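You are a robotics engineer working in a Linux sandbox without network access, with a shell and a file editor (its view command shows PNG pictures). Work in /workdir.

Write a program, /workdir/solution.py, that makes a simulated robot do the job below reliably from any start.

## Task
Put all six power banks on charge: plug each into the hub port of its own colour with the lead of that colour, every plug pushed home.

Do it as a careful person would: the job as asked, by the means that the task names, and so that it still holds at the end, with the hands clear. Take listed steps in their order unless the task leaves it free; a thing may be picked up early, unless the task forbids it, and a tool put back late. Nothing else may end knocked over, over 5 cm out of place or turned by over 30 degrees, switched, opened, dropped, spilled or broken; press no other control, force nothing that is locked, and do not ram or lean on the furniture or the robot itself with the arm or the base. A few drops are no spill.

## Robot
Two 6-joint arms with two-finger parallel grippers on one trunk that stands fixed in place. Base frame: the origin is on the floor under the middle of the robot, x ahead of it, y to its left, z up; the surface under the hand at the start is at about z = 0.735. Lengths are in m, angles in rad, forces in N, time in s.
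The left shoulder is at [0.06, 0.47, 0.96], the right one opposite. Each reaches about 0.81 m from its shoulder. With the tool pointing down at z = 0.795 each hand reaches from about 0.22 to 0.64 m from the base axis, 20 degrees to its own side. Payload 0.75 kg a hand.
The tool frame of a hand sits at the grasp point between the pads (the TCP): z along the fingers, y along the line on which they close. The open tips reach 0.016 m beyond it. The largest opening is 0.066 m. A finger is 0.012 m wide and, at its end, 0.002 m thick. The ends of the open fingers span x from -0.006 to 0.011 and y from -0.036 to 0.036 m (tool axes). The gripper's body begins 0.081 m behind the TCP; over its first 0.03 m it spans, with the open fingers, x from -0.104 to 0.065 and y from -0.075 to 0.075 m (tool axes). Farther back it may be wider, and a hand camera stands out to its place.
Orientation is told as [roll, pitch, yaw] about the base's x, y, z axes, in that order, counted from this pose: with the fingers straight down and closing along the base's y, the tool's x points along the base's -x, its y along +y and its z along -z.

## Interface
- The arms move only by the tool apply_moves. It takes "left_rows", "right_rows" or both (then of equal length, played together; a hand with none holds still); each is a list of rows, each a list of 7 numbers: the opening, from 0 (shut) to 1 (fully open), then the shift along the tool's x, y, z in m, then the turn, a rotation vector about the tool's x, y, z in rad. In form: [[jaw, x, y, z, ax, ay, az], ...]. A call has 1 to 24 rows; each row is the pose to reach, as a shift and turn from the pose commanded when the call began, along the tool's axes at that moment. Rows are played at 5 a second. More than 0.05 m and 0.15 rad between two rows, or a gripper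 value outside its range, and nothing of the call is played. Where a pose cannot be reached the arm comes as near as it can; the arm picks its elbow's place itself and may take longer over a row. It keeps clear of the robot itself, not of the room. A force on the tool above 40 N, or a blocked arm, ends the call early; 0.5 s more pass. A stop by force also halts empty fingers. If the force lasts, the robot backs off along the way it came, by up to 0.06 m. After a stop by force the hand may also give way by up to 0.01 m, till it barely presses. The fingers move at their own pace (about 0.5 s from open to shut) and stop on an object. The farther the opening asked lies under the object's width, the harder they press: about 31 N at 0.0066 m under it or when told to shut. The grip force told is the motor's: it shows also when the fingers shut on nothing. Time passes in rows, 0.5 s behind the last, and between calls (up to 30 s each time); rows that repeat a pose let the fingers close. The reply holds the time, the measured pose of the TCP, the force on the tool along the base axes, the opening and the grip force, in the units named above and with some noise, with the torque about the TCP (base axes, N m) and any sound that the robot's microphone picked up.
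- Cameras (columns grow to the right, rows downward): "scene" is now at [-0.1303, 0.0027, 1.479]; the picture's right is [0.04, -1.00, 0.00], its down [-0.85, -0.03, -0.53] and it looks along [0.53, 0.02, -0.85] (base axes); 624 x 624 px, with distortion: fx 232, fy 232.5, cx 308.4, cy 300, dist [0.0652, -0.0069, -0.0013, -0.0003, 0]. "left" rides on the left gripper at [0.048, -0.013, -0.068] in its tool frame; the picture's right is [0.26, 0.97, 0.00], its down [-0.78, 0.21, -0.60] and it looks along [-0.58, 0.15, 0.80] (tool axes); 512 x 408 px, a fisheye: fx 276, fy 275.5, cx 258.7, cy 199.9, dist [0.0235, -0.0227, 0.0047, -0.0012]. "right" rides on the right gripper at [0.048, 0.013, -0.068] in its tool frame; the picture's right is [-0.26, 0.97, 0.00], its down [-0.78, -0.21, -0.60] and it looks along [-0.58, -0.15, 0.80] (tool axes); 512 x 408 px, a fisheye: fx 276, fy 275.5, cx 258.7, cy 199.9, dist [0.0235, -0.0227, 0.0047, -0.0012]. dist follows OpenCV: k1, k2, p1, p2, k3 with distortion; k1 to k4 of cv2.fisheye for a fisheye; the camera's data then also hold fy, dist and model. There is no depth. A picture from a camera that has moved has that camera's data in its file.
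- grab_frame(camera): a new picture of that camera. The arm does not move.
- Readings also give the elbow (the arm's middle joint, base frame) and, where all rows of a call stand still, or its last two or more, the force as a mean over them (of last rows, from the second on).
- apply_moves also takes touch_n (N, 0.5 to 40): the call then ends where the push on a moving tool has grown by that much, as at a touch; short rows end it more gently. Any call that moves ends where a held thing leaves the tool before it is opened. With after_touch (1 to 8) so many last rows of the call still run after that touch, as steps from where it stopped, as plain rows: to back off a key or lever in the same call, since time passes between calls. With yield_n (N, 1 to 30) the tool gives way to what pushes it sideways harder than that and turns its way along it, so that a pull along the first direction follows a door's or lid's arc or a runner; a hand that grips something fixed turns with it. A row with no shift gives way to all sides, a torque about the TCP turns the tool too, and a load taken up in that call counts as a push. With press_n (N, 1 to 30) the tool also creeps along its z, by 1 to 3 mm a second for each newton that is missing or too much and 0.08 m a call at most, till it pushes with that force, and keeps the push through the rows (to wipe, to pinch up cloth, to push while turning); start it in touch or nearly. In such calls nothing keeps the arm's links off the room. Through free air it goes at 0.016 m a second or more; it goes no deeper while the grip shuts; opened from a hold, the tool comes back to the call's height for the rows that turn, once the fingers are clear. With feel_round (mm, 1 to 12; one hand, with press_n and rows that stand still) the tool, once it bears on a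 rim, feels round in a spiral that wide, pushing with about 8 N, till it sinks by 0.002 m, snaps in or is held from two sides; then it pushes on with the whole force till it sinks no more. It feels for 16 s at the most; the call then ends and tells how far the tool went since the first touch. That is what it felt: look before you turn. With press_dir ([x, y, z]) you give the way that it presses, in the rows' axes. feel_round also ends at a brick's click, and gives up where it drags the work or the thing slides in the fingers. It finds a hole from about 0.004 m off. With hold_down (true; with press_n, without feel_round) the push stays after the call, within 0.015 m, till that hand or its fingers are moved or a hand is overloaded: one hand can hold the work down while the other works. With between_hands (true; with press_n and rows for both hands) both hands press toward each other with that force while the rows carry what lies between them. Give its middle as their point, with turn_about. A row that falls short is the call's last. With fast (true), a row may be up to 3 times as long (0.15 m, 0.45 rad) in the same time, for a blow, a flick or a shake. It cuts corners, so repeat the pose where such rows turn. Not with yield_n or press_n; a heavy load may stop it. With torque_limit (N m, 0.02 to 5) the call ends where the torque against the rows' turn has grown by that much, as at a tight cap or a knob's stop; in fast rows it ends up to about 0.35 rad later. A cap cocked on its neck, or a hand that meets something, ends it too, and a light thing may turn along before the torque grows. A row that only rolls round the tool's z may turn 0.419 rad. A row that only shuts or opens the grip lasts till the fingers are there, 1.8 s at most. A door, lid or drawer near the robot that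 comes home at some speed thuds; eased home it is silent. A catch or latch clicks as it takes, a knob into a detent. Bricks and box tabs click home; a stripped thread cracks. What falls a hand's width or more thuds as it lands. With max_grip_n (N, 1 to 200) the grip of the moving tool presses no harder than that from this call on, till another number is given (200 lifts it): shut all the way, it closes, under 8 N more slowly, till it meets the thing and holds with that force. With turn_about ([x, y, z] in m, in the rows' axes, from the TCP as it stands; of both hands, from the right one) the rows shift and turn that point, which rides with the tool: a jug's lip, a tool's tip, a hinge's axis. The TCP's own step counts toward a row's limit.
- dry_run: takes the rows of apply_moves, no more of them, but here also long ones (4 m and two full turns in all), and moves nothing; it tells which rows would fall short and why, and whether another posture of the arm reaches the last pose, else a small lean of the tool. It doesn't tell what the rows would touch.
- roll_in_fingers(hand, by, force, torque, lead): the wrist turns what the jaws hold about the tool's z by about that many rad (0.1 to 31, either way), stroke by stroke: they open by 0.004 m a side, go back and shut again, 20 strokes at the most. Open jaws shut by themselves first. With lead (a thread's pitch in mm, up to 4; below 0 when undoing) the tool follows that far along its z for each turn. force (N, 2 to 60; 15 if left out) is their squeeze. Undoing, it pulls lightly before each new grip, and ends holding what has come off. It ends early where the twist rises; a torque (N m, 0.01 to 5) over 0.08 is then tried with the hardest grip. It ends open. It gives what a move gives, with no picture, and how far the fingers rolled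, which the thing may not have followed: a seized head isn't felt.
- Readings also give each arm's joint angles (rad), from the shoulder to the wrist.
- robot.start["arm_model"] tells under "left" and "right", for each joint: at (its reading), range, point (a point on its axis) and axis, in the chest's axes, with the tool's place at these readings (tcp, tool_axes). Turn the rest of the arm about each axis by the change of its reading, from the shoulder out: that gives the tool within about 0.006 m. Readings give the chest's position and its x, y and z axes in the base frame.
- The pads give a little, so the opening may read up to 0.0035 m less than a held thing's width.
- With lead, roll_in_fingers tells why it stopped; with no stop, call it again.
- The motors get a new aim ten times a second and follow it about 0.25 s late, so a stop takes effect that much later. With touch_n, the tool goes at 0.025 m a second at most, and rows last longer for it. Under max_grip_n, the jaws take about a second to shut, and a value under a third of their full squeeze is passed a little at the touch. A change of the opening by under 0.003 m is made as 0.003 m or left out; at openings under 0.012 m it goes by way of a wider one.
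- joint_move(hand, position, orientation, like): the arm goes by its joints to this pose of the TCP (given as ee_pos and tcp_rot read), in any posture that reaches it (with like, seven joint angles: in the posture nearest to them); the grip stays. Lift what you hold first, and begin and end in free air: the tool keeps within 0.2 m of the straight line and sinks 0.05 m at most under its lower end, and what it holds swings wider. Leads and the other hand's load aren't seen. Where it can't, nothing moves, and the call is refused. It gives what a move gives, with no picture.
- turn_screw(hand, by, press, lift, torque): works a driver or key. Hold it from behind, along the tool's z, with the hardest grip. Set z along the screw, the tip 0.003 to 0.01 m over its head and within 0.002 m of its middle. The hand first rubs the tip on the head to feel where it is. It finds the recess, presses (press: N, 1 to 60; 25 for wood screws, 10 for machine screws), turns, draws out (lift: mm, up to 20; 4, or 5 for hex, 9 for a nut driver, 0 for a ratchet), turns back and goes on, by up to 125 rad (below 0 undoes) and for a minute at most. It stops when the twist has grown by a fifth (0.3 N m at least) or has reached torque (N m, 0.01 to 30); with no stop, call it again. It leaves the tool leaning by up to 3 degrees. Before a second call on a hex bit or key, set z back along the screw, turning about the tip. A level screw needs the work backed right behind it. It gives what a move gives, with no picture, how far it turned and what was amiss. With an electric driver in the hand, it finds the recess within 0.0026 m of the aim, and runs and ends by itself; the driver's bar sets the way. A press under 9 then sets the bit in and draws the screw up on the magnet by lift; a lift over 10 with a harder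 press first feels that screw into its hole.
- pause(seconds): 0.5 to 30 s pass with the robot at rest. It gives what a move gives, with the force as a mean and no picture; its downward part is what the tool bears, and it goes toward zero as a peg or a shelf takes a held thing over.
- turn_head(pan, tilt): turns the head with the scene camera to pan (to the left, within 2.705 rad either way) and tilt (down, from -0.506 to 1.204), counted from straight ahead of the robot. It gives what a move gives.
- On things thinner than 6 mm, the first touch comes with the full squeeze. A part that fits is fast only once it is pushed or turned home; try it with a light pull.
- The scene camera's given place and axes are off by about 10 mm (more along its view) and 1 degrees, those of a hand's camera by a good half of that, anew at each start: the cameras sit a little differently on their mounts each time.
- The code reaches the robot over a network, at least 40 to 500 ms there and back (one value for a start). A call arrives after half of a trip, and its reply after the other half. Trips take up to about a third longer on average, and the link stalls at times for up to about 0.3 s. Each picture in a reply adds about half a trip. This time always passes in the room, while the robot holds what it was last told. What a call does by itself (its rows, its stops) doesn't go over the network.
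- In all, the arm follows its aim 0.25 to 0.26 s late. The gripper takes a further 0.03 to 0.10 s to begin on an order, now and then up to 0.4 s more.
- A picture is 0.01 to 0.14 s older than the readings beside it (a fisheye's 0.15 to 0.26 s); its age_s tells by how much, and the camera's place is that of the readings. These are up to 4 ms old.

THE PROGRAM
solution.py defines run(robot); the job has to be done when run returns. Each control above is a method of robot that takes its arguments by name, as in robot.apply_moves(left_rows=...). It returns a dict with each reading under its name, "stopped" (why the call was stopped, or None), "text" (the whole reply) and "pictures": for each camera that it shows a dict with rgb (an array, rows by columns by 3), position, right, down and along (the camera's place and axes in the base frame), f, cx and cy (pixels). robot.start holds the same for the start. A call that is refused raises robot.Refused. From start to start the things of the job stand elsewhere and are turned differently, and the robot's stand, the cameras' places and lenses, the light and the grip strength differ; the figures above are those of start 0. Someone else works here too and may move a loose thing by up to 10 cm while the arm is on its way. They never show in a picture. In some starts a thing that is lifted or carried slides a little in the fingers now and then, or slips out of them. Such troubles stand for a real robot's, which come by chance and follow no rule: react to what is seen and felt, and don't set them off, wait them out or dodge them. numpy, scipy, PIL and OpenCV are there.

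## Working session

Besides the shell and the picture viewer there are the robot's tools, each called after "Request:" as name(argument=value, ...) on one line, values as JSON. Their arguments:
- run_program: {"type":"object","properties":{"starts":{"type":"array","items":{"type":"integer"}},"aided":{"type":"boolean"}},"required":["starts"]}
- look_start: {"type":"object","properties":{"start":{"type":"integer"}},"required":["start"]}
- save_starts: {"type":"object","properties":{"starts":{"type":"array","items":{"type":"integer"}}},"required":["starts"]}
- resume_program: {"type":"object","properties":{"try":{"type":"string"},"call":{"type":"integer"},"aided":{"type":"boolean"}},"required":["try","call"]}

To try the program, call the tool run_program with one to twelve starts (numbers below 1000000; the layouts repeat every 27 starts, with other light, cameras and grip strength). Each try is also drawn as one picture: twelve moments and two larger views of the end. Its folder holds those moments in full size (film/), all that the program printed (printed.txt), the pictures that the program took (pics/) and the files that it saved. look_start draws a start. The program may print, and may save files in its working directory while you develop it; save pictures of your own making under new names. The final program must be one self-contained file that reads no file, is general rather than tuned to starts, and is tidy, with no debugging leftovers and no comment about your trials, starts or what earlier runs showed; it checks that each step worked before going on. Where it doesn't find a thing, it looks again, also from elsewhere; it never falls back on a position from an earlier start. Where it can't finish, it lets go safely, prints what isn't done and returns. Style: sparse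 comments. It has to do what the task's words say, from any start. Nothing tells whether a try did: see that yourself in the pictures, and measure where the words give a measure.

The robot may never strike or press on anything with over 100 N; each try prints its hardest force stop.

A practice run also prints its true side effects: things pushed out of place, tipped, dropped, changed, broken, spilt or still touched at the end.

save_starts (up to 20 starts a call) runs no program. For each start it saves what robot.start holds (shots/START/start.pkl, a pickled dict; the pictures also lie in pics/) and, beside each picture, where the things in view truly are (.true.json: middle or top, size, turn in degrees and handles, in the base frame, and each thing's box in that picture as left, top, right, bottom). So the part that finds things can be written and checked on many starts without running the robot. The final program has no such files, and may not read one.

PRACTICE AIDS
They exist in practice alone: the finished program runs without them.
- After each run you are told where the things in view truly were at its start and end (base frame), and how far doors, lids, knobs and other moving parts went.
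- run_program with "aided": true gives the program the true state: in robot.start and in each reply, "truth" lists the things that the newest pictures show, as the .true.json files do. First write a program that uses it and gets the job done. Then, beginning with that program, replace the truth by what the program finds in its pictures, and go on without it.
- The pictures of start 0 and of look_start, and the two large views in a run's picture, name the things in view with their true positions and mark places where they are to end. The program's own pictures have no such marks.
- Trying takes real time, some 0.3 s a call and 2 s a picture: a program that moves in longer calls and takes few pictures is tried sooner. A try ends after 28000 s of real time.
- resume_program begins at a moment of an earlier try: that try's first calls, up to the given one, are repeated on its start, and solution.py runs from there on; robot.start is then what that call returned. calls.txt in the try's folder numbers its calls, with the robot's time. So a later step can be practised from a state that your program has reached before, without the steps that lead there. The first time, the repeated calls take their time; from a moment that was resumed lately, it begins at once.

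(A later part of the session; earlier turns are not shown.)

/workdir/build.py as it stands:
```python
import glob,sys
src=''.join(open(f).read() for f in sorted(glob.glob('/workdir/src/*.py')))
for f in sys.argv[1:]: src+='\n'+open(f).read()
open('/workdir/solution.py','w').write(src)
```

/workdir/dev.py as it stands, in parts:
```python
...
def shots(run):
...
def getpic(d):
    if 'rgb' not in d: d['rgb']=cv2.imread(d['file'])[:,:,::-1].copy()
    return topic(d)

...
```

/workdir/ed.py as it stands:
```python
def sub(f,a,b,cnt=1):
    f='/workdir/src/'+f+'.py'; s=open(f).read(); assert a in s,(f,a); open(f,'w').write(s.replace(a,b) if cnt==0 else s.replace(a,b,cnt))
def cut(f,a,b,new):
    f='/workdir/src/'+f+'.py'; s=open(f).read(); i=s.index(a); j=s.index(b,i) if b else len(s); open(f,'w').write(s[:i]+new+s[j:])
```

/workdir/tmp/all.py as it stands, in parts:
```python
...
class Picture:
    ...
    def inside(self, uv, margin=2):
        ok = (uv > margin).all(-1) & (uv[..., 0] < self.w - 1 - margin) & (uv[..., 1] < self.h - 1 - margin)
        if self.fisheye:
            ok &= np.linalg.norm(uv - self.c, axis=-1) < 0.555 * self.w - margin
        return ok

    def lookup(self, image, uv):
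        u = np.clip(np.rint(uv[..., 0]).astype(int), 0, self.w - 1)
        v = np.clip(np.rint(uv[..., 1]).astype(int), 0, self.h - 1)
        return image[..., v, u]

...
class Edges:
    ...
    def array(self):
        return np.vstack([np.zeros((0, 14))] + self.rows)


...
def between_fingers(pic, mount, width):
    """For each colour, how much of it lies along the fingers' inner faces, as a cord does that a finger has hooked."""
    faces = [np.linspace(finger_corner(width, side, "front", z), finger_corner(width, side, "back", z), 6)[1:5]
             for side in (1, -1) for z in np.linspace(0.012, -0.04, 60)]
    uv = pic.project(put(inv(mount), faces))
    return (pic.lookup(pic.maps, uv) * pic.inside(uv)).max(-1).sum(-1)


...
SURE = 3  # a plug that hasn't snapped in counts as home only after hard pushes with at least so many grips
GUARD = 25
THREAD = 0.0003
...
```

View /workdir/tmp/a.png

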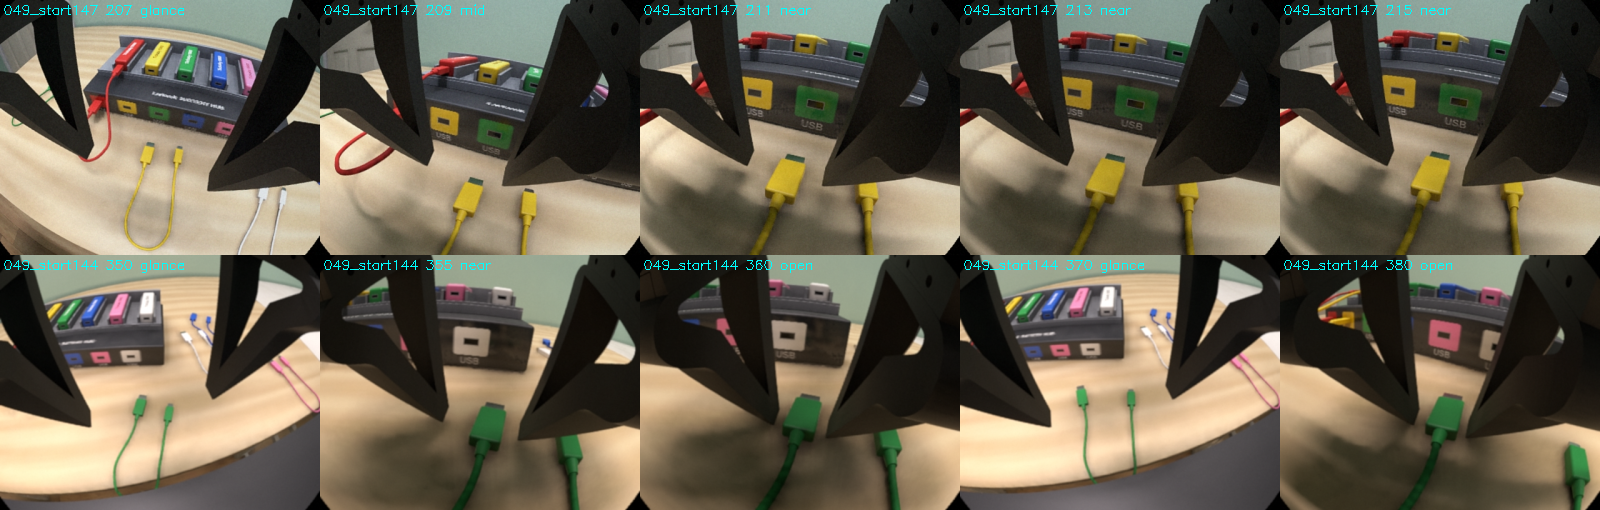

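```bash
cd /workdir; grep -B16 -A3 "could not line up" runs/049_start127/printed.txt | cut -c1-160; grep -B14 "could not line up" runs/048_start130/printed.txt | cut -c1-160; grep -c "could not line up" runs/04*/printed.txt | grep -v ":0"; grep -h "could not line up" runs/04*/printed.txt | sed 's/.*could/could/' | sort | uniq -c
```

```text
[618] near 0.69 57 [ 443.9 -276.8  740.1] [-1.4 -0.6 36. ] 0.7
 down [-0.3  3.7  2.8] [ 7.6  3.6 -7.3]
[623] open 0.67 53 [-16.   -4.2  21.1] [   0.5 -165.3   -2. ] width 0.015
 carried [-7.2 -5.5  1.9] 0.015
[626]  entry p 44 0.65 s 32 0.91 hold [-16.5   0.1  20.8] 15.9 tip [-35.1 -43.3  10.6] [0.3 1.9 1.2]
[629]  brace left [90.  69.  86.4] [ 36.2 141.7 -11.2] [-1.3  1.3 -1.9] [ 3.3 -4.  21. ]
[633]  down  p 50 0.70 s 52 0.90 hold [-16.1   0.   20.3] 14.3 tip [-21.3   2.4   1.3] [ 0.4 -1.2 -0.1]
[635]  al0   p 52 0.76 SLID(0.67) s 38 0.88 hold [-15.9   0.1  18.7] 9.3 tip [-8.2 -0.7  1.4] [ 0.2 -4.5  0.7]
[637]  al1   p 43 0.64 s 33 0.79 hold [-15.5  -0.   20.1] 12.3 tip [-2.1 -1.9 -1.6] [-0.   3.  -0.5]
[639]  al2   p 53 0.79 SLID(0.71) s 33 0.89 hold [-15.8   0.2  18.7] 8.9 tip [-1.2  0.7  1.8] [-0.  -2.5  0. ]
[641]  al3   p 49 0.68 s 31 0.89 hold [-16.1  -0.1  18.5] 7.4 tip [-0.6  0.7  1.4] [-0.3 -2.4 -0.5]
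[643]  al4   p 50 0.69 s 31 0.82 hold [-15.9  -0.1  18.2] 6.9 tip [-1.9 -1.3 -1.3] [-0.2 -0.6 -0. ]
[645]  al5   p 53 0.72 s 29 0.88 hold [-15.7  -0.2  17.8] 6.3 tip [-1.6  0.2  0.8] [-0.  -1.2 -0.2]
[647]  al6   p 49 0.65 s 24 0.89 hold [-15.9  -0.2  17. ] 3.8 tip [-1.6  0.5  0.8] [-0.2 -2.6 -0.1]
[649]  al7   p 50 0.69 s 22 0.85 hold [-16.4  -0.1  16.8] 4.6 tip [-1.7 -1.8 -0.5] [-0.1  0.1 -0.2]
[651]  al8   p 51 0.69 s 18 0.82 hold [-16.1  -0.2  16.6] 2.5 tip [-2.2 -1.4  1.1] [ 0.1 -2.2 -0.2]
could not line up the wide white plug; trying again
[666]   saw wide white plug 0.61 [ 427.6 -216.4] 5
   saw narrow white plug 0.97 [ 439.1 -280.3] -10
   saw narrow white plug 0.18 [ 242.1 -510.3] 105
[656] open 0.58 32 [-12.9   0.2  17.5] [   1.8 -159.5   -2.3] width 0.0107
 carried [-5.5 -3.6  2.6] 0.0107
[660]  entry p 28 0.80 SLID(0.15) s 61 0.90 hold [-20.6   0.2  23.8] 20.0 tip [-83.5   1.    1. ] [ 0.4 -0.3 -0.1]
[663]  brace left [ 90.  126.   86.4] [ 57.4 135.7 -17.7] [-1.  -1.6  2.2] [-4.9  4.9 21.6]
[667]  down  p 21 0.60 s 60 0.85 hold [-21.    0.1  24.2] 19.4 tip [-18.8  -1.7  -0.9] [ 0.2 -0.4 -0.2]
[669]  al0   p 22 0.63 s 59 0.78 hold [-21.    0.1  24.3] 19.7 tip [-6.8  1.9  0.5] [0.1 0.4 0.4]
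[671]  al1   p 22 0.59 s 63 0.89 hold [-21.7   0.1  23. ] 16.5 tip [-1.6  0.8  0.8] [ 0.  -2.8 -0.1]
[673]  al2   p 28 0.68 SLID(0.33) s 60 0.85 hold [-23.   -0.1  20.9] 4.3 tip [-0.6 -0.9  2.7] [  0.1 -13.   -0.4]
[675]  al3   p 28 0.67 s 48 0.91 hold [-22.6  -0.2  20.1] 2.4 tip [-0.4 -1.6  2.1] [-0.4 -5.7 -0.7]
[677]  al4   p 30 0.71 s 32 0.97 hold [-22.5  -0.2  20.4] 2.4 tip [ 0.1 -0.6  1.4] [-0.4 -1.8 -0. ]
[679]  al5   p 28 0.65 SLID(0.57) s 33 1.00 hold [-22.6  -0.1  17.8] -3.6 tip [-0.3 -0.8  3.2] [-0.  -6.5 -0.1]
[681]  al6   p 29 0.67 s 32 0.97 hold [-22.3  -0.1  18.2] -3.7 tip [ 0.  -0.3  2.1] [-0.4 -2.5 -0.3]
[683]  al7   p 33 0.77 s 32 0.94 hold [-22.6  -0.1  17.7] -4.0 tip [0.1 1.1 1.5] [ 0.1 -0.9 -0.1]
[685]  al8   p 30 0.70 SLID(0.53) s 31 0.94 hold [-22.4   0.   14.5] -10.7 tip [-0.4 -1.   3.7] [-0.2 -7.   0.1]
could not line up the narrow white plug; trying again
runs/044_start96/printed.txt:1
runs/045_start104/printed.txt:1
runs/046_start105/printed.txt:1
runs/046_start121/printed.txt:1
runs/048_start130/printed.txt:1
runs/049_start127/printed.txt:1
      2 could not line up the narrow pink plug; trying again
      1 could not line up the narrow white plug; trying again
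      1 could not line up the wide pink plug; trying again
      2 could not line up the wide white plug; trying again
```

```bash
cd /workdir; python3 - <<'E'
from ed import *
sub('b_hand','''    return (pic.lookup(pic.maps, uv) * pic.inside(uv)).max(-1).sum(-1)
''','''    solid = np.array([cv2.erode(shade, np.ones((5, 5))) for shade in pic.maps])
    return (pic.lookup(solid, uv) * pic.inside(uv)).max(-1).sum(-1)
''')
sub('g_job','GUARD = 25','GUARD = 32')
E
python3 - <<'E'
from dev import *
for r,ns in (('049_start147',(211,213,215)),('039_start25',(555,)),('040_start67',(368,388)),('041_start94',(292,))):
    S=shots(r)
    for n in ns:
        d=S[n]; print(r,n,between_fingers(getpic(d),d['mount'],d['width']))
E
python3 build.py xlib.py; python3 lint.py
```

```text
049_start147 211 [0. 0. 0. 0. 0. 0.]
049_start147 213 [0. 0. 0. 0. 0. 0.]
049_start147 215 [0. 0. 0. 0. 0. 0.]
039_start25 555 [0.    0.    0.    8.915 0.    0.   ]
040_start67 368 [ 0.    17.656  0.     0.     0.     0.   ]
040_start67 388 [0. 0. 0. 0. 0. 0.]
041_start94 292 [0.    9.711 0.    0.    0.    0.   ]
undefined {}
unused ['run', 'SCENE']
set only []
no attr []
```

Request:
run_program(starts=[150,151,152,153,155,156,157,158,164,165,166,171])

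```text
start 150: the program ran to its end; ended at 1790 s after 825 calls; force stops 0; side effects: none; picture: runs/050_start150/film.png
truly, at the start (base frame, m): short red lead middle [0.454, 0.188, 0.737]; wide red plug middle [0.514, 0.249, 0.739], turned -58.0 degrees; narrow red plug middle [0.536, 0.216, 0.739], turned -58.0 degrees; short yellow lead middle [0.274, 0.072, 0.737]; wide yellow plug middle [0.359, 0.061, 0.739], turned -111.0 degrees; narrow yellow plug middle [0.345, 0.024, 0.739], turned -111.0 degrees; short green lead middle [0.468, 0.367, 0.737]; wide green plug middle [0.554, 0.367, 0.739], turned -104.0 degrees; narrow green plug middle [0.545, 0.328, 0.739], turned -104.0 degrees; short blue lead middle [0.39, -0.459, 0.737]; wide blue plug middle [0.457, -0.407, 0.739], turned -67.0 degrees; narrow blue plug middle [0.474, -0.444, 0.739], turned -67.0 degrees; short pink lead middle [0.476, -0.469, 0.737]; wide pink plug middle [0.56, -0.441, 0.739], turned -107.0 degrees; narrow pink plug middle [0.548, -0.48, 0.739], turned -107.0 degrees; short white lead middle [0.295, -0.318, 0.737]
truly, at the end (base frame, m): short red lead middle [0.379, 0.003, 0.78]; wide red plug middle [0.422, 0.046, 0.763], turned -79.0 degrees; narrow red plug middle [0.478, 0.028, 0.808], turned -78.0 degrees; short yellow lead middle [0.39, -0.05, 0.778]; wide yellow plug middle [0.433, -0.009, 0.763], turned -79.0 degrees; narrow yellow plug middle [0.49, -0.027, 0.808], turned -79.0 degrees; short green lead middle [0.401, -0.106, 0.781]; wide green plug middle [0.444, -0.064, 0.763], turned -79.0 degrees; narrow green plug middle [0.5, -0.081, 0.808], turned -79.0 degrees; short blue lead middle [0.412, -0.161, 0.779]; wide blue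 plug middle [0.455, -0.119, 0.763], turned -79.0 degrees; narrow blue plug middle [0.511, -0.137, 0.808], turned -79.0 degrees; short pink lead middle [0.457, -0.215, 0.772]; wide pink plug middle [0.466, -0.174, 0.763], turned -79.0 degrees; narrow pink plug middle [0.522, -0.191, 0.809], turned -79.0 degrees; short white lead middle [0.434, -0.272, 0.783]
 [ 0.3  0.3 -0.9]
[818]  seat s 97 0.92 p 37 0.84 [-0.3 -0.1  0.1] [-0.3  0.1 -0.7]
[820]  seat s 43 1.00 p 37 0.65 [-0.3 -0.3  0.1] [ 0.1 -0.3 -0.3]
CHECKED 12 820
                                                                                                                                                                                                                                                                                                                                                                                                                                                                                                                                                                                                                                                                                                                                                                                                                                                                                                                                                                                                                                                                                                                                                                                                                                                                                                                                                                                                                                                                                                                                                                                                                                                                                                                                                                                                                                                                                                                                                  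                                                                                                                                                                                                                                                                                                                                                                                                                                          
RESULT 12 home; tries 22 missing

start 151: the program ran to its end; ended at 1372 s after 726 calls; force stops 0; side effects: none; picture: runs/050_start151/film.png
truly, at the start (base frame, m): short red lead middle [0.451, 0.207, 0.737]; wide red plug middle [0.532, 0.234, 0.739], turned -86.0 degrees; narrow red plug middle [0.536, 0.194, 0.739], turned -86.0 degrees; short yellow lead middle [0.453, 0.119, 0.737]; wide yellow plug middle [0.537, 0.136, 0.739], turned -92.0 degrees; narrow yellow plug middle [0.536, 0.096, 0.739], turned -92.0 degrees; short green lead middle [0.411, 0.316, 0.737]; wide green plug middle [0.495, 0.335, 0.739], turned -91.0 degrees; narrow green plug middle [0.494, 0.295, 0.739], turned -91.0 degrees; short blue lead middle [0.498, -0.541, 0.737]; wide blue plug middle [0.558, -0.48, 0.739], turned -59.0 degrees; narrow blue plug middle [0.58, -0.514, 0.739], turned -59.0 degrees; short pink lead middle [0.278, -0.571, 0.737]; wide pink plug middle [0.354, -0.531, 0.739], turned -76.0 degrees; narrow pink plug middle [0.364, -0.57, 0.739], turned -76.0 degrees; short white lead middle [0.274, -0.36, 0.737]
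truly, at the end (base frame, m): short red lead middle [0.435, 0.009, 0.78]; wide red plug middle [0.491, 0.027, 0.763], turned -102.0 degrees; narrow red plug middle [0.535, -0.011, 0.808], turned -103.0 degrees; short yellow lead middle [0.422, -0.046, 0.782]; wide yellow plug middle [0.479, -0.027, 0.763], turned -103.0 degrees; narrow yellow plug middle [0.522, -0.066, 0.808], turned -103.0 degrees; short green lead middle [0.41, -0.102, 0.781]; wide green plug middle [0.467, -0.083, 0.763], turned -103.0 degrees; narrow green plug middle [0.511, -0.121, 0.808], turned -102.0 degrees; short blue lead middle [0.399, -0.157, 0.779]; wide blue plug middle [0.455, -0.137, 0.763], turned -103.0 degrees; narrow blue plug middle [0.499, -0.175, 0.808], turned -103.0 degrees; short pink lead middle [0.386, -0.211, 0.779]; wide pink plug middle [0.443, -0.192, 0.763], turned -103.0 degrees; narrow pink plug middle [0.487, -0.23, 0.809], turned -103.0 degrees; short white lead middle [0.375, -0.268, 0.783]
 [ 0.   0.1 -0. ]
[719]  seat s 91 0.99 p 58 0.89 [-0.5 -0.1  0.1] [-0.1  1.  -0.4]
[721]  seat s 51 0.94 p 47 0.89 [-0.4  0.3  0.1] [-0.2  1.2 -0.4]
CHECKED 12 721
                                                                                                                                                                                                                                                                                                                                                                                                                                                                                                                                                                                                                                                                                                                                                                                                                                                                                                                                                                                                                                                                                                                                                                                                                                                                 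                                                                                                                                                                                                                                                                                                                                                                                                                                                                                                                                                                                                                                                                                                                                                                                                                                                                                                                                                                                                                                                                                                                           
RESULT 12 home; tries 18 missing

start 152: the program ran to its end; ended at 1212 s after 752 calls; force stops 0; side effects: none; picture: runs/050_start152/film.png
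truly, at the start (base frame, m): short red lead middle [0.402, 0.32, 0.737]; wide red plug middle [0.487, 0.306, 0.739], turned -113.0 degrees; narrow red plug middle [0.472, 0.269, 0.739], turned -113.0 degrees; short yellow lead middle [0.285, 0.217, 0.737]; wide yellow plug middle [0.356, 0.264, 0.739], turned -70.0 degrees; narrow yellow plug middle [0.37, 0.227, 0.739], turned -70.0 degrees; short green lead middle [0.371, 0.426, 0.737]; wide green plug middle [0.456, 0.418, 0.739], turned -109.0 degrees; narrow green plug middle [0.444, 0.38, 0.739], turned -109.0 degrees; short blue lead middle [0.257, -0.317, 0.737]; wide blue plug middle [0.339, -0.293, 0.739], turned -88.0 degrees; narrow blue plug middle [0.342, -0.333, 0.739], turned -88.0 degrees; short pink lead middle [0.389, -0.394, 0.737]; wide pink plug middle [0.446, -0.331, 0.739], turned -56.0 degrees; narrow pink plug middle [0.469, -0.363, 0.739], turned -56.0 degrees; short white lead middle [0.434, -0.234, 0.737]
truly, at the end (base frame, m): short red lead middle [0.319, 0.12, 0.768]; wide red plug middle [0.366, 0.15, 0.763], turned -87.0 degrees; narrow red plug middle [0.418, 0.125, 0.808], turned -86.0 degrees; short yellow lead middle [0.322, 0.064, 0.769]; wide yellow plug middle [0.369, 0.094, 0.763], turned -86.0 degrees; narrow yellow plug middle [0.422, 0.069, 0.808], turned -86.0 degrees; short green lead middle [0.327, 0.005, 0.768]; wide green plug middle [0.373, 0.038, 0.763], turned -86.0 degrees; narrow green plug middle [0.426, 0.013, 0.808], turned -86.0 degrees; short blue lead middle [0.326, -0.052, 0.782]; wide blue plug middle [0.376, -0.018, 0.763], turned -86.0 degrees; narrow blue plug middle [0.429, -0.043, 0.808], turned -87.0 degrees; short pink lead middle [0.331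, -0.108, 0.778]; wide pink plug middle [0.38, -0.074, 0.763], turned -86.0 degrees; narrow pink plug middle [0.433, -0.099, 0.809], turned -87.0 degrees; short white lead middle [0.335, -0.167, 0.783]
 [-0.3 -0.6 -0.8]
[745]  seat s 88 0.97 p 61 0.94 [-0.4 -0.   0.1] [-0.3 -0.   0.2]
[747]  seat s 46 0.96 p 42 0.81 [-0.5  0.   0.1] [-0.2  0.8  0.2]
CHECKED 12 747
                                                                                                                                                                                                                                                                                                                                                                                                                                                                                                                                                                                                                                                                                                                                                                                                                                                                                                                                                                                                                                                                                                                                                                                                                                                                                                                                                                                                                                                                                                                                                                                                                                                                                                                                                                                                                                                                                                                                                                                                                                                                                                                 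                                                                                                                                                                                                                                                                           
RESULT 12 home; tries 19 missing

start 153: the program ran to its end; ended at 1301 s after 748 calls; force stops 0; side effects: none; picture: runs/050_start153/film.png
truly, at the start (base frame, m): short red lead middle [0.475, 0.393, 0.738]; wide red plug middle [0.56, 0.388, 0.739], turned -107.0 degrees; narrow red plug middle [0.549, 0.349, 0.739], turned -108.0 degrees; short yellow lead middle [0.413, 0.268, 0.737]; wide yellow plug middle [0.498, 0.264, 0.739], turned -106.0 degrees; narrow yellow plug middle [0.488, 0.225, 0.739], turned -106.0 degrees; short green lead middle [0.537, 0.346, 0.737]; wide green plug middle [0.618, 0.32, 0.739], turned -122.0 degrees; narrow green plug middle [0.598, 0.285, 0.739], turned -122.0 degrees; short blue lead middle [0.328, -0.313, 0.737]; wide blue plug middle [0.413, -0.3, 0.739], turned -95.0 degrees; narrow blue plug middle [0.41, -0.34, 0.739], turned -95.0 degrees; short pink lead middle [0.54, -0.347, 0.737]; wide pink plug middle [0.612, -0.301, 0.739], turned -71.0 degrees; narrow pink plug middle [0.625, -0.338, 0.739], turned -71.0 degrees; short white lead middle [0.36, -0.157, 0.737]
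truly, at the end (base frame, m): short red lead middle [0.424, 0.125, 0.78]; wide red plug middle [0.474, 0.159, 0.763], turned -88.0 degrees; narrow red plug middle [0.526, 0.132, 0.808], turned -88.0 degrees; short yellow lead middle [0.425, 0.07, 0.779]; wide yellow plug middle [0.476, 0.103, 0.763], turned -88.0 degrees; narrow yellow plug middle [0.528, 0.076, 0.808], turned -88.0 degrees; short green lead middle [0.429, 0.018, 0.769]; wide green plug middle [0.478, 0.047, 0.763], turned -88.0 degrees; narrow green plug middle [0.529, 0.02, 0.808], turned -88.0 degrees; short blue lead middle [0.43, -0.043, 0.778]; wide blue plug middle [0.479, -0.01, 0.763], turned -88.0 degrees; narrow blue plug middle [0.531, -0.036, 0.808], turned -88.0 degrees; short pink lead middle [0.431, -0.099, 0.78]; wide pink plug middle [0.481, -0.066, 0.763], turned -88.0 degrees; narrow pink plug middle [0.533, -0.092, 0.808], turned -89.0 degrees; short white lead middle [0.434, -0.156, 0.781]
[-0.2 -0.5 -1.3]
[741]  seat s 112 0.94 p 48 0.84 [-0.4 -0.1  0.1] [-0.1  0.2 -0.3]
[743]  seat s 57 0.98 p 39 0.75 [-0.3  0.3  0.1] [-0.1  0.7 -0.5]
CHECKED 12 743
                                                                                                                                                                                                                                                                                                                                                                                                                                                                                                                                                                                                                                                                                                                                                                                                                                                                                                                                                                                                                                                                                                                                                                                                                                                                                     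                                                                                                                                                                                                                                                                                                                                                                                                                                                                                                                                                                                                                                                                                                                                                                                                                                                                                                                                                                                                                                                                                                       
RESULT 12 home; tries 19 missing

start 155: the program ran to its end; ended at 1203 s after 730 calls; force stops 0; side effects: none; picture: runs/050_start155/film.png
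truly, at the start (base frame, m): short red lead middle [0.47, 0.295, 0.737]; wide red plug middle [0.533, 0.352, 0.739], turned -61.0 degrees; narrow red plug middle [0.553, 0.318, 0.739], turned -61.0 degrees; short yellow lead middle [0.297, 0.266, 0.737]; wide yellow plug middle [0.372, 0.308, 0.739], turned -75.0 degrees; narrow yellow plug middle [0.384, 0.269, 0.739], turned -75.0 degrees; short green lead middle [0.473, 0.466, 0.737]; wide green plug middle [0.557, 0.448, 0.739], turned -116.0 degrees; narrow green plug middle [0.54, 0.412, 0.739], turned -116.0 degrees; short blue lead middle [0.511, -0.216, 0.737]; wide blue plug middle [0.59, -0.249, 0.739], turned -127.0 degrees; narrow blue plug middle [0.567, -0.282, 0.739], turned -127.0 degrees; short pink lead middle [0.373, -0.347, 0.737]; wide pink plug middle [0.458, -0.351, 0.739], turned -107.0 degrees; narrow pink plug middle [0.447, -0.39, 0.739], turned -107.0 degrees; short white lead middle [0.352, -0.196, 0.737]
truly, at the end (base frame, m): short red lead middle [0.398, 0.197, 0.779]; wide red plug middle [0.453, 0.223, 0.763], turned -97.0 degrees; narrow red plug middle [0.5, 0.19, 0.808], turned -96.0 degrees; short yellow lead middle [0.392, 0.142, 0.779]; wide yellow plug middle [0.446, 0.167, 0.763], turned -97.0 degrees; narrow yellow plug middle [0.493, 0.134, 0.808], turned -96.0 degrees; short green lead middle [0.389, 0.089, 0.767]; wide green plug middle [0.44, 0.112, 0.763], turned -97.0 degrees; narrow green plug middle [0.487, 0.078, 0.808], turned -97.0 degrees; short blue lead middle [0.379, 0.029, 0.779]; wide blue plug middle [0.433, 0.056, 0.763], turned -97.0 degrees; narrow blue plug middle [0.481, 0.021, 0.808], turned -96.0 degrees; short pink lead middle [0.373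, -0.026, 0.78]; wide pink plug middle [0.427, 0.0, 0.763], turned -97.0 degrees; narrow pink plug middle [0.475, -0.033, 0.809], turned -97.0 degrees; short white lead middle [0.367, -0.086, 0.781]
.1] [-0.2 -0.2 -0.9]
[723]  seat s 85 0.91 p 62 0.94 [-0.4 -0.1  0.1] [-0.3  0.4  0.1]
[725]  seat s 36 1.00 p 45 0.83 [-0.4 -0.2  0.1] [0.2 0.2 0.1]
CHECKED 12 725
                                                                                                                                                                                                                                                                                                                                                                                                                                                                                                                                                                                                                                                                                                                                                                                                                                                                                                                                                                                                                                                                                                                                                                                                                                                                                                                                                                                                                                                                                                                                                                                                                                                                                                                                                                                                                                                                                                                                                                                                                                                                                                                    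                                                                                                                                                                                                                                                                        
RESULT 12 home; tries 18 missing

start 156: the program ran to its end; ended at 1540 s after 857 calls; force stops 0; side effects: none; picture: runs/050_start156/film.png
truly, at the start (base frame, m): short red lead middle [0.393, 0.296, 0.737]; wide red plug middle [0.45, 0.361, 0.739], turned -54.0 degrees; narrow red plug middle [0.473, 0.328, 0.739], turned -55.0 degrees; short yellow lead middle [0.363, 0.214, 0.737]; wide yellow plug middle [0.438, 0.251, 0.739], turned -74.0 degrees; narrow yellow plug middle [0.445, 0.229, 0.739], turned -70.0 degrees; short green lead middle [0.288, 0.401, 0.737]; wide green plug middle [0.369, 0.428, 0.739], turned -85.0 degrees; narrow green plug middle [0.373, 0.388, 0.739], turned -85.0 degrees; short blue lead middle [0.437, -0.401, 0.737]; wide blue plug middle [0.5, -0.342, 0.739], turned -61.0 degrees; narrow blue plug middle [0.519, -0.377, 0.739], turned -62.0 degrees; short pink lead middle [0.391, -0.444, 0.739]; wide pink plug middle [0.476, -0.442, 0.74], turned -99.0 degrees; narrow pink plug middle [0.469, -0.478, 0.739], turned -103.0 degrees; short white lead middle [0.318, -0.219, 0.737]
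truly, at the end (base frame, m): short red lead middle [0.39, 0.12, 0.779]; wide red plug middle [0.439, 0.155, 0.763], turned -87.0 degrees; narrow red plug middle [0.491, 0.13, 0.808], turned -87.0 degrees; short yellow lead middle [0.395, 0.069, 0.769]; wide yellow plug middle [0.442, 0.099, 0.763], turned -88.0 degrees; narrow yellow plug middle [0.494, 0.074, 0.808], turned -87.0 degrees; short green lead middle [0.396, 0.007, 0.781]; wide green plug middle [0.445, 0.043, 0.763], turned -87.0 degrees; narrow green plug middle [0.497, 0.018, 0.808], turned -87.0 degrees; short blue lead middle [0.399, -0.047, 0.779]; wide blue plug middle [0.448, -0.013, 0.763], turned -87.0 degrees; narrow blue plug middle [0.501, -0.038, 0.808], turned -87.0 degrees; short pink lead middle [0.402, -0.102, 0.778]; wide pink plug middle [0.451, -0.069, 0.763], turned -87.0 degrees; narrow pink plug middle [0.504, -0.094, 0.808], turned -87.0 degrees; short white lead middle [0.405, -0.161, 0.781]
 [ 0.2 -0.1 -0.4]
[850]  seat s 92 0.95 p 65 0.94 [-0.1 -0.3 -0. ] [ 0.1 -0.9  0.2]
[852]  seat s 54 1.00 p 47 0.89 [-0.6 -0.1  0.1] [-0.   1.1 -0.3]
CHECKED 12 852
                                                                                                                                                                                                                                                                                                                                                                                                                                                                                                                                                                                                                                                                                                                                                                                                                                                                                                                                                                                                                                                                                                                                                                                                                                                                                  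                                                                                                                                                                                                                                                                                                                                                                                                                                                                                                                                                                                                                                                                                                                                                                                                                                                                                                                                                                                                                                                                                                          
RESULT 12 home; tries 21 missing

start 157: the program ran to its end; ended at 1883 s after 1178 calls; force stops 0; side effects: none; picture: runs/050_start157/film.png
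truly, at the start (base frame, m): short red lead middle [0.438, 0.259, 0.737]; wide red plug middle [0.523, 0.26, 0.739], turned -103.0 degrees; narrow red plug middle [0.515, 0.221, 0.739], turned -103.0 degrees; short yellow lead middle [0.281, 0.009, 0.737]; wide yellow plug middle [0.355, 0.051, 0.739], turned -73.0 degrees; narrow yellow plug middle [0.367, 0.013, 0.739], turned -73.0 degrees; short green lead middle [0.513, 0.324, 0.737]; wide green plug middle [0.598, 0.309, 0.739], turned -114.0 degrees; narrow green plug middle [0.582, 0.272, 0.739], turned -114.0 degrees; short blue lead middle [0.492, -0.412, 0.738]; wide blue plug middle [0.569, -0.376, 0.739], turned -110.0 degrees; narrow blue plug middle [0.556, -0.414, 0.739], turned -110.0 degrees; short pink lead middle [0.446, -0.523, 0.737]; wide pink plug middle [0.524, -0.487, 0.739], turned -80.0 degrees; narrow pink plug middle [0.531, -0.526, 0.739], turned -80.0 degrees; short white lead middle [0.415, -0.458, 0.737]
truly, at the end (base frame, m): short red lead middle [0.379, -0.014, 0.787]; wide red plug middle [0.429, 0.019, 0.763], turned -87.0 degrees; narrow red plug middle [0.482, -0.006, 0.808], turned -87.0 degrees; short yellow lead middle [0.382, -0.069, 0.781]; wide yellow plug middle [0.432, -0.037, 0.763], turned -87.0 degrees; narrow yellow plug middle [0.485, -0.062, 0.808], turned -87.0 degrees; short green lead middle [0.385, -0.121, 0.786]; wide green plug middle [0.435, -0.093, 0.763], turned -87.0 degrees; narrow green plug middle [0.487, -0.119, 0.808], turned -87.0 degrees; short blue lead middle [0.432, -0.21, 0.783]; wide blue plug middle [0.437, -0.149, 0.763], turned -87.0 degrees; narrow blue plug middle [0.49, -0.175, 0.809], turned -87.0 degrees; short pink lead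 middle [0.392, -0.241, 0.782]; wide pink plug middle [0.44, -0.205, 0.763], turned -87.0 degrees; narrow pink plug middle [0.493, -0.23, 0.809], turned -87.0 degrees; short white lead middle [0.419, -0.28, 0.767]
[ 706.7 -762. ] 175
[1168][1170][1172][1174][1176]  cord from mate 8 [[0.028, -0.156, 0.073], [0.003, -0.155, 0.07]]
found no grip on the white cord; trying again
                                                                                                                                                                                                                                                                                                                                                                                                                                                                                                                                                                                                                                                                                                                                                                                                                                                                                                                                                                                                                                                                                                                                                                                                                                                                                                                                                                                                                                                                                                                                                                                                                                                                                                                                                                                                                                                                                                                                                                                                                                                                                                       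                                                                                                                                                                                                                                                                                     
RESULT 11 home; tries 36 missing wW

start 158: the program ran to its end; ended at 1657 s after 821 calls; force stops 0; side effects: none; picture: runs/050_start158/film.png
truly, at the start (base frame, m): short red lead middle [0.434, 0.253, 0.741]; wide red plug middle [0.511, 0.288, 0.739], turned -79.0 degrees; narrow red plug middle [0.519, 0.249, 0.739], turned -79.0 degrees; short yellow lead middle [0.355, 0.243, 0.737]; wide yellow plug middle [0.439, 0.228, 0.739], turned -114.0 degrees; narrow yellow plug middle [0.423, 0.191, 0.739], turned -114.0 degrees; short green lead middle [0.482, 0.401, 0.737]; wide green plug middle [0.565, 0.382, 0.739], turned -117.0 degrees; narrow green plug middle [0.548, 0.346, 0.739], turned -117.0 degrees; short blue lead middle [0.291, -0.443, 0.737]; wide blue plug middle [0.341, -0.374, 0.739], turned -50.0 degrees; narrow blue plug middle [0.367, -0.404, 0.739], turned -50.0 degrees; short pink lead middle [0.449, -0.431, 0.737]; wide pink plug middle [0.533, -0.416, 0.739], turned -94.0 degrees; narrow pink plug middle [0.531, -0.456, 0.739], turned -94.0 degrees; short white lead middle [0.454, -0.312, 0.737]
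truly, at the end (base frame, m): short red lead middle [0.381, 0.118, 0.785]; wide red plug middle [0.438, 0.135, 0.763], turned -103.0 degrees; narrow red plug middle [0.482, 0.096, 0.808], turned -102.0 degrees; short yellow lead middle [0.37, 0.06, 0.778]; wide yellow plug middle [0.426, 0.08, 0.763], turned -102.0 degrees; narrow yellow plug middle [0.47, 0.041, 0.808], turned -102.0 degrees; short green lead middle [0.358, 0.004, 0.78]; wide green plug middle [0.414, 0.025, 0.763], turned -102.0 degrees; narrow green plug middle [0.459, -0.014, 0.808], turned -102.0 degrees; short blue lead middle [0.346, -0.05, 0.78]; wide blue plug middle [0.402, -0.03, 0.763], turned -103.0 degrees; narrow blue plug middle [0.447, -0.068, 0.808], turned -102.0 degrees; short pink lead middle [0.335, -0.104, 0.778]; wide pink plug middle [0.391, -0.085, 0.763], turned -102.0 degrees; narrow pink plug middle [0.435, -0.123, 0.808], turned -102.0 degrees; short white lead middle [0.323, -0.162, 0.781]
 [-0.2 -0.4 -0.7]
[814]  seat s 98 0.93 p 58 0.83 [-0.3 -0.   0.1] [-0.4  0.4  0.1]
[816]  seat s 42 1.00 p 36 0.68 [-0.6  0.2  0.1] [-0.1 -0.4 -0.2]
CHECKED 12 816
                                                                                                                                                                                                                                                                                                                                                                                                                                                                                                                                                                                                                                                                                                                                                                                                                                                                                                                                                                                                                                                                                                                                                                                                                                                                            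                                                                                                                                                                                                                                                                                                                                                                                                                                                                                                                                                                                                                                                                                                                                                                                                                                                                                                                                                                                                                                                                                                                
RESULT 12 home; tries 21 missing

start 164: the program ran to its end; ended at 1260 s after 750 calls; force stops 0; side effects: none; picture: runs/050_start164/film.png
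truly, at the start (base frame, m): short red lead middle [0.353, 0.172, 0.737]; wide red plug middle [0.428, 0.213, 0.739], turned -76.0 degrees; narrow red plug middle [0.439, 0.174, 0.739], turned -76.0 degrees; short yellow lead middle [0.288, 0.146, 0.738]; wide yellow plug middle [0.368, 0.128, 0.74], turned -117.0 degrees; narrow yellow plug middle [0.359, 0.092, 0.739], turned -118.0 degrees; short green lead middle [0.356, 0.264, 0.737]; wide green plug middle [0.412, 0.328, 0.739], turned -55.0 degrees; narrow green plug middle [0.436, 0.295, 0.739], turned -55.0 degrees; short blue lead middle [0.389, -0.501, 0.737]; wide blue plug middle [0.474, -0.495, 0.739], turned -100.0 degrees; narrow blue plug middle [0.468, -0.534, 0.739], turned -100.0 degrees; short pink lead middle [0.272, -0.613, 0.737]; wide pink plug middle [0.349, -0.576, 0.739], turned -78.0 degrees; narrow pink plug middle [0.358, -0.615, 0.739], turned -78.0 degrees; short white lead middle [0.402, -0.406, 0.737]
truly, at the end (base frame, m): short red lead middle [0.284, -0.026, 0.781]; wide red plug middle [0.334, 0.008, 0.763], turned -88.0 degrees; narrow red plug middle [0.386, -0.019, 0.808], turned -88.0 degrees; short yellow lead middle [0.285, -0.08, 0.784]; wide yellow plug middle [0.336, -0.048, 0.763], turned -88.0 degrees; narrow yellow plug middle [0.388, -0.074, 0.808], turned -88.0 degrees; short green lead middle [0.286, -0.133, 0.788]; wide green plug middle [0.337, -0.104, 0.763], turned -88.0 degrees; narrow green plug middle [0.388, -0.13, 0.809], turned -89.0 degrees; short blue lead middle [0.289, -0.193, 0.778]; wide blue plug middle [0.339, -0.16, 0.763], turned -88.0 degrees; narrow blue plug middle [0.391, -0.186, 0.808], turned -88.0 degrees; short pink lead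 middle [0.291, -0.248, 0.78]; wide pink plug middle [0.34, -0.216, 0.763], turned -88.0 degrees; narrow pink plug middle [0.392, -0.242, 0.809], turned -88.0 degrees; short white lead middle [0.293, -0.307, 0.78]
 [ 0.3  0.1 -0.7]
[743]  seat s 88 0.95 p 56 0.88 [-0.5  0.1  0.2] [-0.2  0.9 -0.1]
[745]  seat s 54 1.00 p 45 0.85 [-1.  -0.   0.2] [-0.2  0.5 -0.2]
CHECKED 12 745
                                                                                                                                                                                                                                                                                                                                                                                                                                                                                                                                                                                                                                                                                                                                                                                                                                                                                                                                                                                                                                                                                                                                                                                                                                                                                                                                                                                                                                                                                                                                                                                                                                                                                                                                                                                                                                                                                                                                                                                                                                                                                                     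                                                                                                                                                                                                                                                                                       
RESULT 12 home; tries 21 missing

start 165: the program ran to its end; ended at 1564 s after 954 calls; force stops 0; side effects: none; picture: runs/050_start165/film.png
truly, at the start (base frame, m): short red lead middle [0.284, 0.246, 0.737]; wide red plug middle [0.367, 0.267, 0.739], turned -90.0 degrees; narrow red plug middle [0.368, 0.227, 0.739], turned -90.0 degrees; short yellow lead middle [0.354, 0.155, 0.737]; wide yellow plug middle [0.433, 0.188, 0.739], turned -81.0 degrees; narrow yellow plug middle [0.44, 0.148, 0.739], turned -81.0 degrees; short green lead middle [0.272, 0.315, 0.737]; wide green plug middle [0.341, 0.365, 0.739], turned -68.0 degrees; narrow green plug middle [0.357, 0.328, 0.739], turned -68.0 degrees; short blue lead middle [0.437, -0.429, 0.737]; wide blue plug middle [0.52, -0.413, 0.739], turned -93.0 degrees; narrow blue plug middle [0.519, -0.453, 0.739], turned -93.0 degrees; short pink lead middle [0.288, -0.473, 0.737]; wide pink plug middle [0.373, -0.476, 0.739], turned -106.0 degrees; narrow pink plug middle [0.363, -0.514, 0.739], turned -106.0 degrees; short white lead middle [0.242, -0.24, 0.737]
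truly, at the end (base frame, m): short red lead middle [0.371, 0.054, 0.781]; wide red plug middle [0.428, 0.075, 0.763], turned -101.0 degrees; narrow red plug middle [0.472, 0.039, 0.808], turned -100.0 degrees; short yellow lead middle [0.362, -0.002, 0.778]; wide yellow plug middle [0.417, 0.02, 0.763], turned -101.0 degrees; narrow yellow plug middle [0.463, -0.017, 0.808], turned -100.0 degrees; short green lead middle [0.351, -0.056, 0.781]; wide green plug middle [0.407, -0.035, 0.763], turned -101.0 degrees; narrow green plug middle [0.452, -0.072, 0.808], turned -101.0 degrees; short blue lead middle [0.341, -0.111, 0.778]; wide blue plug middle [0.396, -0.09, 0.763], turned -101.0 degrees; narrow blue plug middle [0.442, -0.127, 0.808], turned -101.0 degrees; short pink lead middle [0.33, -0.166, 0.78]; wide pink plug middle [0.386, -0.145, 0.763], turned -101.0 degrees; narrow pink plug middle [0.431, -0.181, 0.808], turned -101.0 degrees; short white lead middle [0.32, -0.223, 0.783]
 [ 0.1  0.1 -0.4]
[947]  seat s 88 0.97 p 65 0.94 [-0.1 -0.3  0. ] [ 0.2 -0.2  0.2]
[949]  seat s 57 1.00 p 46 0.87 [-0.6  0.1  0.2] [-0.3  0.6 -0.2]
CHECKED 12 949
                                                                                                                                                                                                                                                                                                                                                                                                                                                                                                                                                                                                                                                                                                                                                                                                                                                                                                                                                                                                                                                                                                                                                                                                                                                                     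                                                                                                                                                                                                                                                                                                                                                                                                                                                                                                                                                                                                                                                                                                                                                                                                                                                                                                                                                                                                                                                                                                                       
RESULT 12 home; tries 26 missing

start 166: the program ran to its end; ended at 1203 s after 732 calls; force stops 0; side effects: none; picture: runs/050_start166/film.png
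truly, at the start (base frame, m): short red lead middle [0.382, 0.292, 0.737]; wide red plug middle [0.452, 0.332, 0.739], turned -65.0 degrees; narrow red plug middle [0.47, 0.297, 0.739], turned -65.0 degrees; short yellow lead middle [0.235, 0.227, 0.737]; wide yellow plug middle [0.313, 0.261, 0.739], turned -80.0 degrees; narrow yellow plug middle [0.321, 0.222, 0.739], turned -80.0 degrees; short green lead middle [0.315, 0.46, 0.737]; wide green plug middle [0.398, 0.437, 0.739], turned -120.0 degrees; narrow green plug middle [0.379, 0.401, 0.739], turned -120.0 degrees; short blue lead middle [0.442, -0.258, 0.739]; wide blue plug middle [0.518, -0.249, 0.739], turned -100.0 degrees; narrow blue plug middle [0.511, -0.289, 0.739], turned -100.0 degrees; short pink lead middle [0.446, -0.459, 0.737]; wide pink plug middle [0.504, -0.396, 0.739], turned -56.0 degrees; narrow pink plug middle [0.527, -0.429, 0.739], turned -56.0 degrees; short white lead middle [0.311, -0.273, 0.737]
truly, at the end (base frame, m): short red lead middle [0.296, 0.143, 0.783]; wide red plug middle [0.352, 0.161, 0.763], turned -93.0 degrees; narrow red plug middle [0.4, 0.13, 0.808], turned -93.0 degrees; short yellow lead middle [0.296, 0.075, 0.781]; wide yellow plug middle [0.348, 0.105, 0.763], turned -93.0 degrees; narrow yellow plug middle [0.398, 0.074, 0.808], turned -93.0 degrees; short green lead middle [0.293, 0.02, 0.781]; wide green plug middle [0.345, 0.049, 0.763], turned -93.0 degrees; narrow green plug middle [0.395, 0.019, 0.808], turned -93.0 degrees; short blue lead middle [0.301, -0.031, 0.778]; wide blue plug middle [0.342, -0.007, 0.763], turned -93.0 degrees; narrow blue plug middle [0.392, -0.037, 0.809], turned -93.0 degrees; short pink lead middle [0.287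, -0.092, 0.779]; wide pink plug middle [0.339, -0.063, 0.763], turned -93.0 degrees; narrow pink plug middle [0.388, -0.093, 0.808], turned -94.0 degrees; short white lead middle [0.287, -0.155, 0.777]
 [ 0.  -0.2 -1.5]
[725]  seat s 92 0.93 p 57 0.92 [-0.5  0.   0.1] [-0.2  0.  -0.2]
[727]  seat s 69 0.99 p 48 0.92 [-0.5  0.2  0.1] [-0.4  0.8 -0. ]
CHECKED 12 727
                                                                                                                                                                                                                                                                                                                                                                                                                                                                                                                                                                                                                                                                                                                                                                                                                                                                                                                                                                                                                                                                                                                                                                                                                                                                                                                                                                                                                                                                                                                                                                                                                                                                                                                                                                                                                                                                                                                                                                                                                                                                                                                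                                                                                                                                                                                                                                                                            
RESULT 12 home; tries 18 missing

start 171: the program ran to its end; ended at 1369 s after 807 calls; force stops 0; side effects: none; picture: runs/050_start171/film.png
truly, at the start (base frame, m): short red lead middle [0.44, 0.302, 0.742]; wide red plug middle [0.522, 0.28, 0.739], turned -120.0 degrees; narrow red plug middle [0.503, 0.245, 0.739], turned -120.0 degrees; short yellow lead middle [0.261, 0.128, 0.737]; wide yellow plug middle [0.326, 0.183, 0.739], turned -63.0 degrees; narrow yellow plug middle [0.345, 0.148, 0.739], turned -63.0 degrees; short green lead middle [0.377, 0.33, 0.737]; wide green plug middle [0.457, 0.36, 0.739], turned -84.0 degrees; narrow green plug middle [0.462, 0.32, 0.739], turned -84.0 degrees; short blue lead middle [0.442, -0.286, 0.738]; wide blue plug middle [0.53, -0.278, 0.739], turned -122.0 degrees; narrow blue plug middle [0.509, -0.312, 0.739], turned -122.0 degrees; short pink lead middle [0.241, -0.426, 0.737]; wide pink plug middle [0.319, -0.39, 0.739], turned -80.0 degrees; narrow pink plug middle [0.327, -0.43, 0.739], turned -80.0 degrees; short white lead middle [0.368, -0.251, 0.737]
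truly, at the end (base frame, m): short red lead middle [0.399, 0.158, 0.782]; wide red plug middle [0.456, 0.176, 0.763], turned -105.0 degrees; narrow red plug middle [0.497, 0.136, 0.808], turned -105.0 degrees; short yellow lead middle [0.384, 0.104, 0.778]; wide yellow plug middle [0.442, 0.122, 0.763], turned -105.0 degrees; narrow yellow plug middle [0.483, 0.081, 0.808], turned -105.0 degrees; short green lead middle [0.37, 0.05, 0.778]; wide green plug middle [0.427, 0.068, 0.763], turned -105.0 degrees; narrow green plug middle [0.469, 0.027, 0.808], turned -105.0 degrees; short blue lead middle [0.377, -0.017, 0.787]; wide blue plug middle [0.413, 0.013, 0.763], turned -105.0 degrees; narrow blue plug middle [0.455, -0.026, 0.809], turned -105.0 degrees; short pink lead middle [0.341, -0.059, 0.78]; wide pink plug middle [0.398, -0.041, 0.763], turned -105.0 degrees; narrow pink plug middle [0.441, -0.081, 0.808], turned -105.0 degrees; short white lead middle [0.327, -0.115, 0.782]
 [-0.1 -0.3 -0.7]
[800]  seat s 90 0.86 p 51 0.86 [-0.5 -0.1  0.1] [-0.2  0.7 -0.4]
[802]  seat s 38 1.00 p 44 0.81 [-0.1  0.3 -0. ] [ 0.   0.5 -0.5]
CHECKED 12 802
                                                                                                                                                                                                                                                                                                                                                                                                                                                                                                                                                                                                                                                                                                                                                                                                                                                                                                                                                                                                                                                                                                                                                                                                                                                                         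                                                                                                                                                                                                                                                                                                                                                                                                                                                                                                                                                                                                                                                                                                                                                                                                                                                                                                                                                                                                                                                                                                                   
RESULT 12 home; tries 20 missing
```

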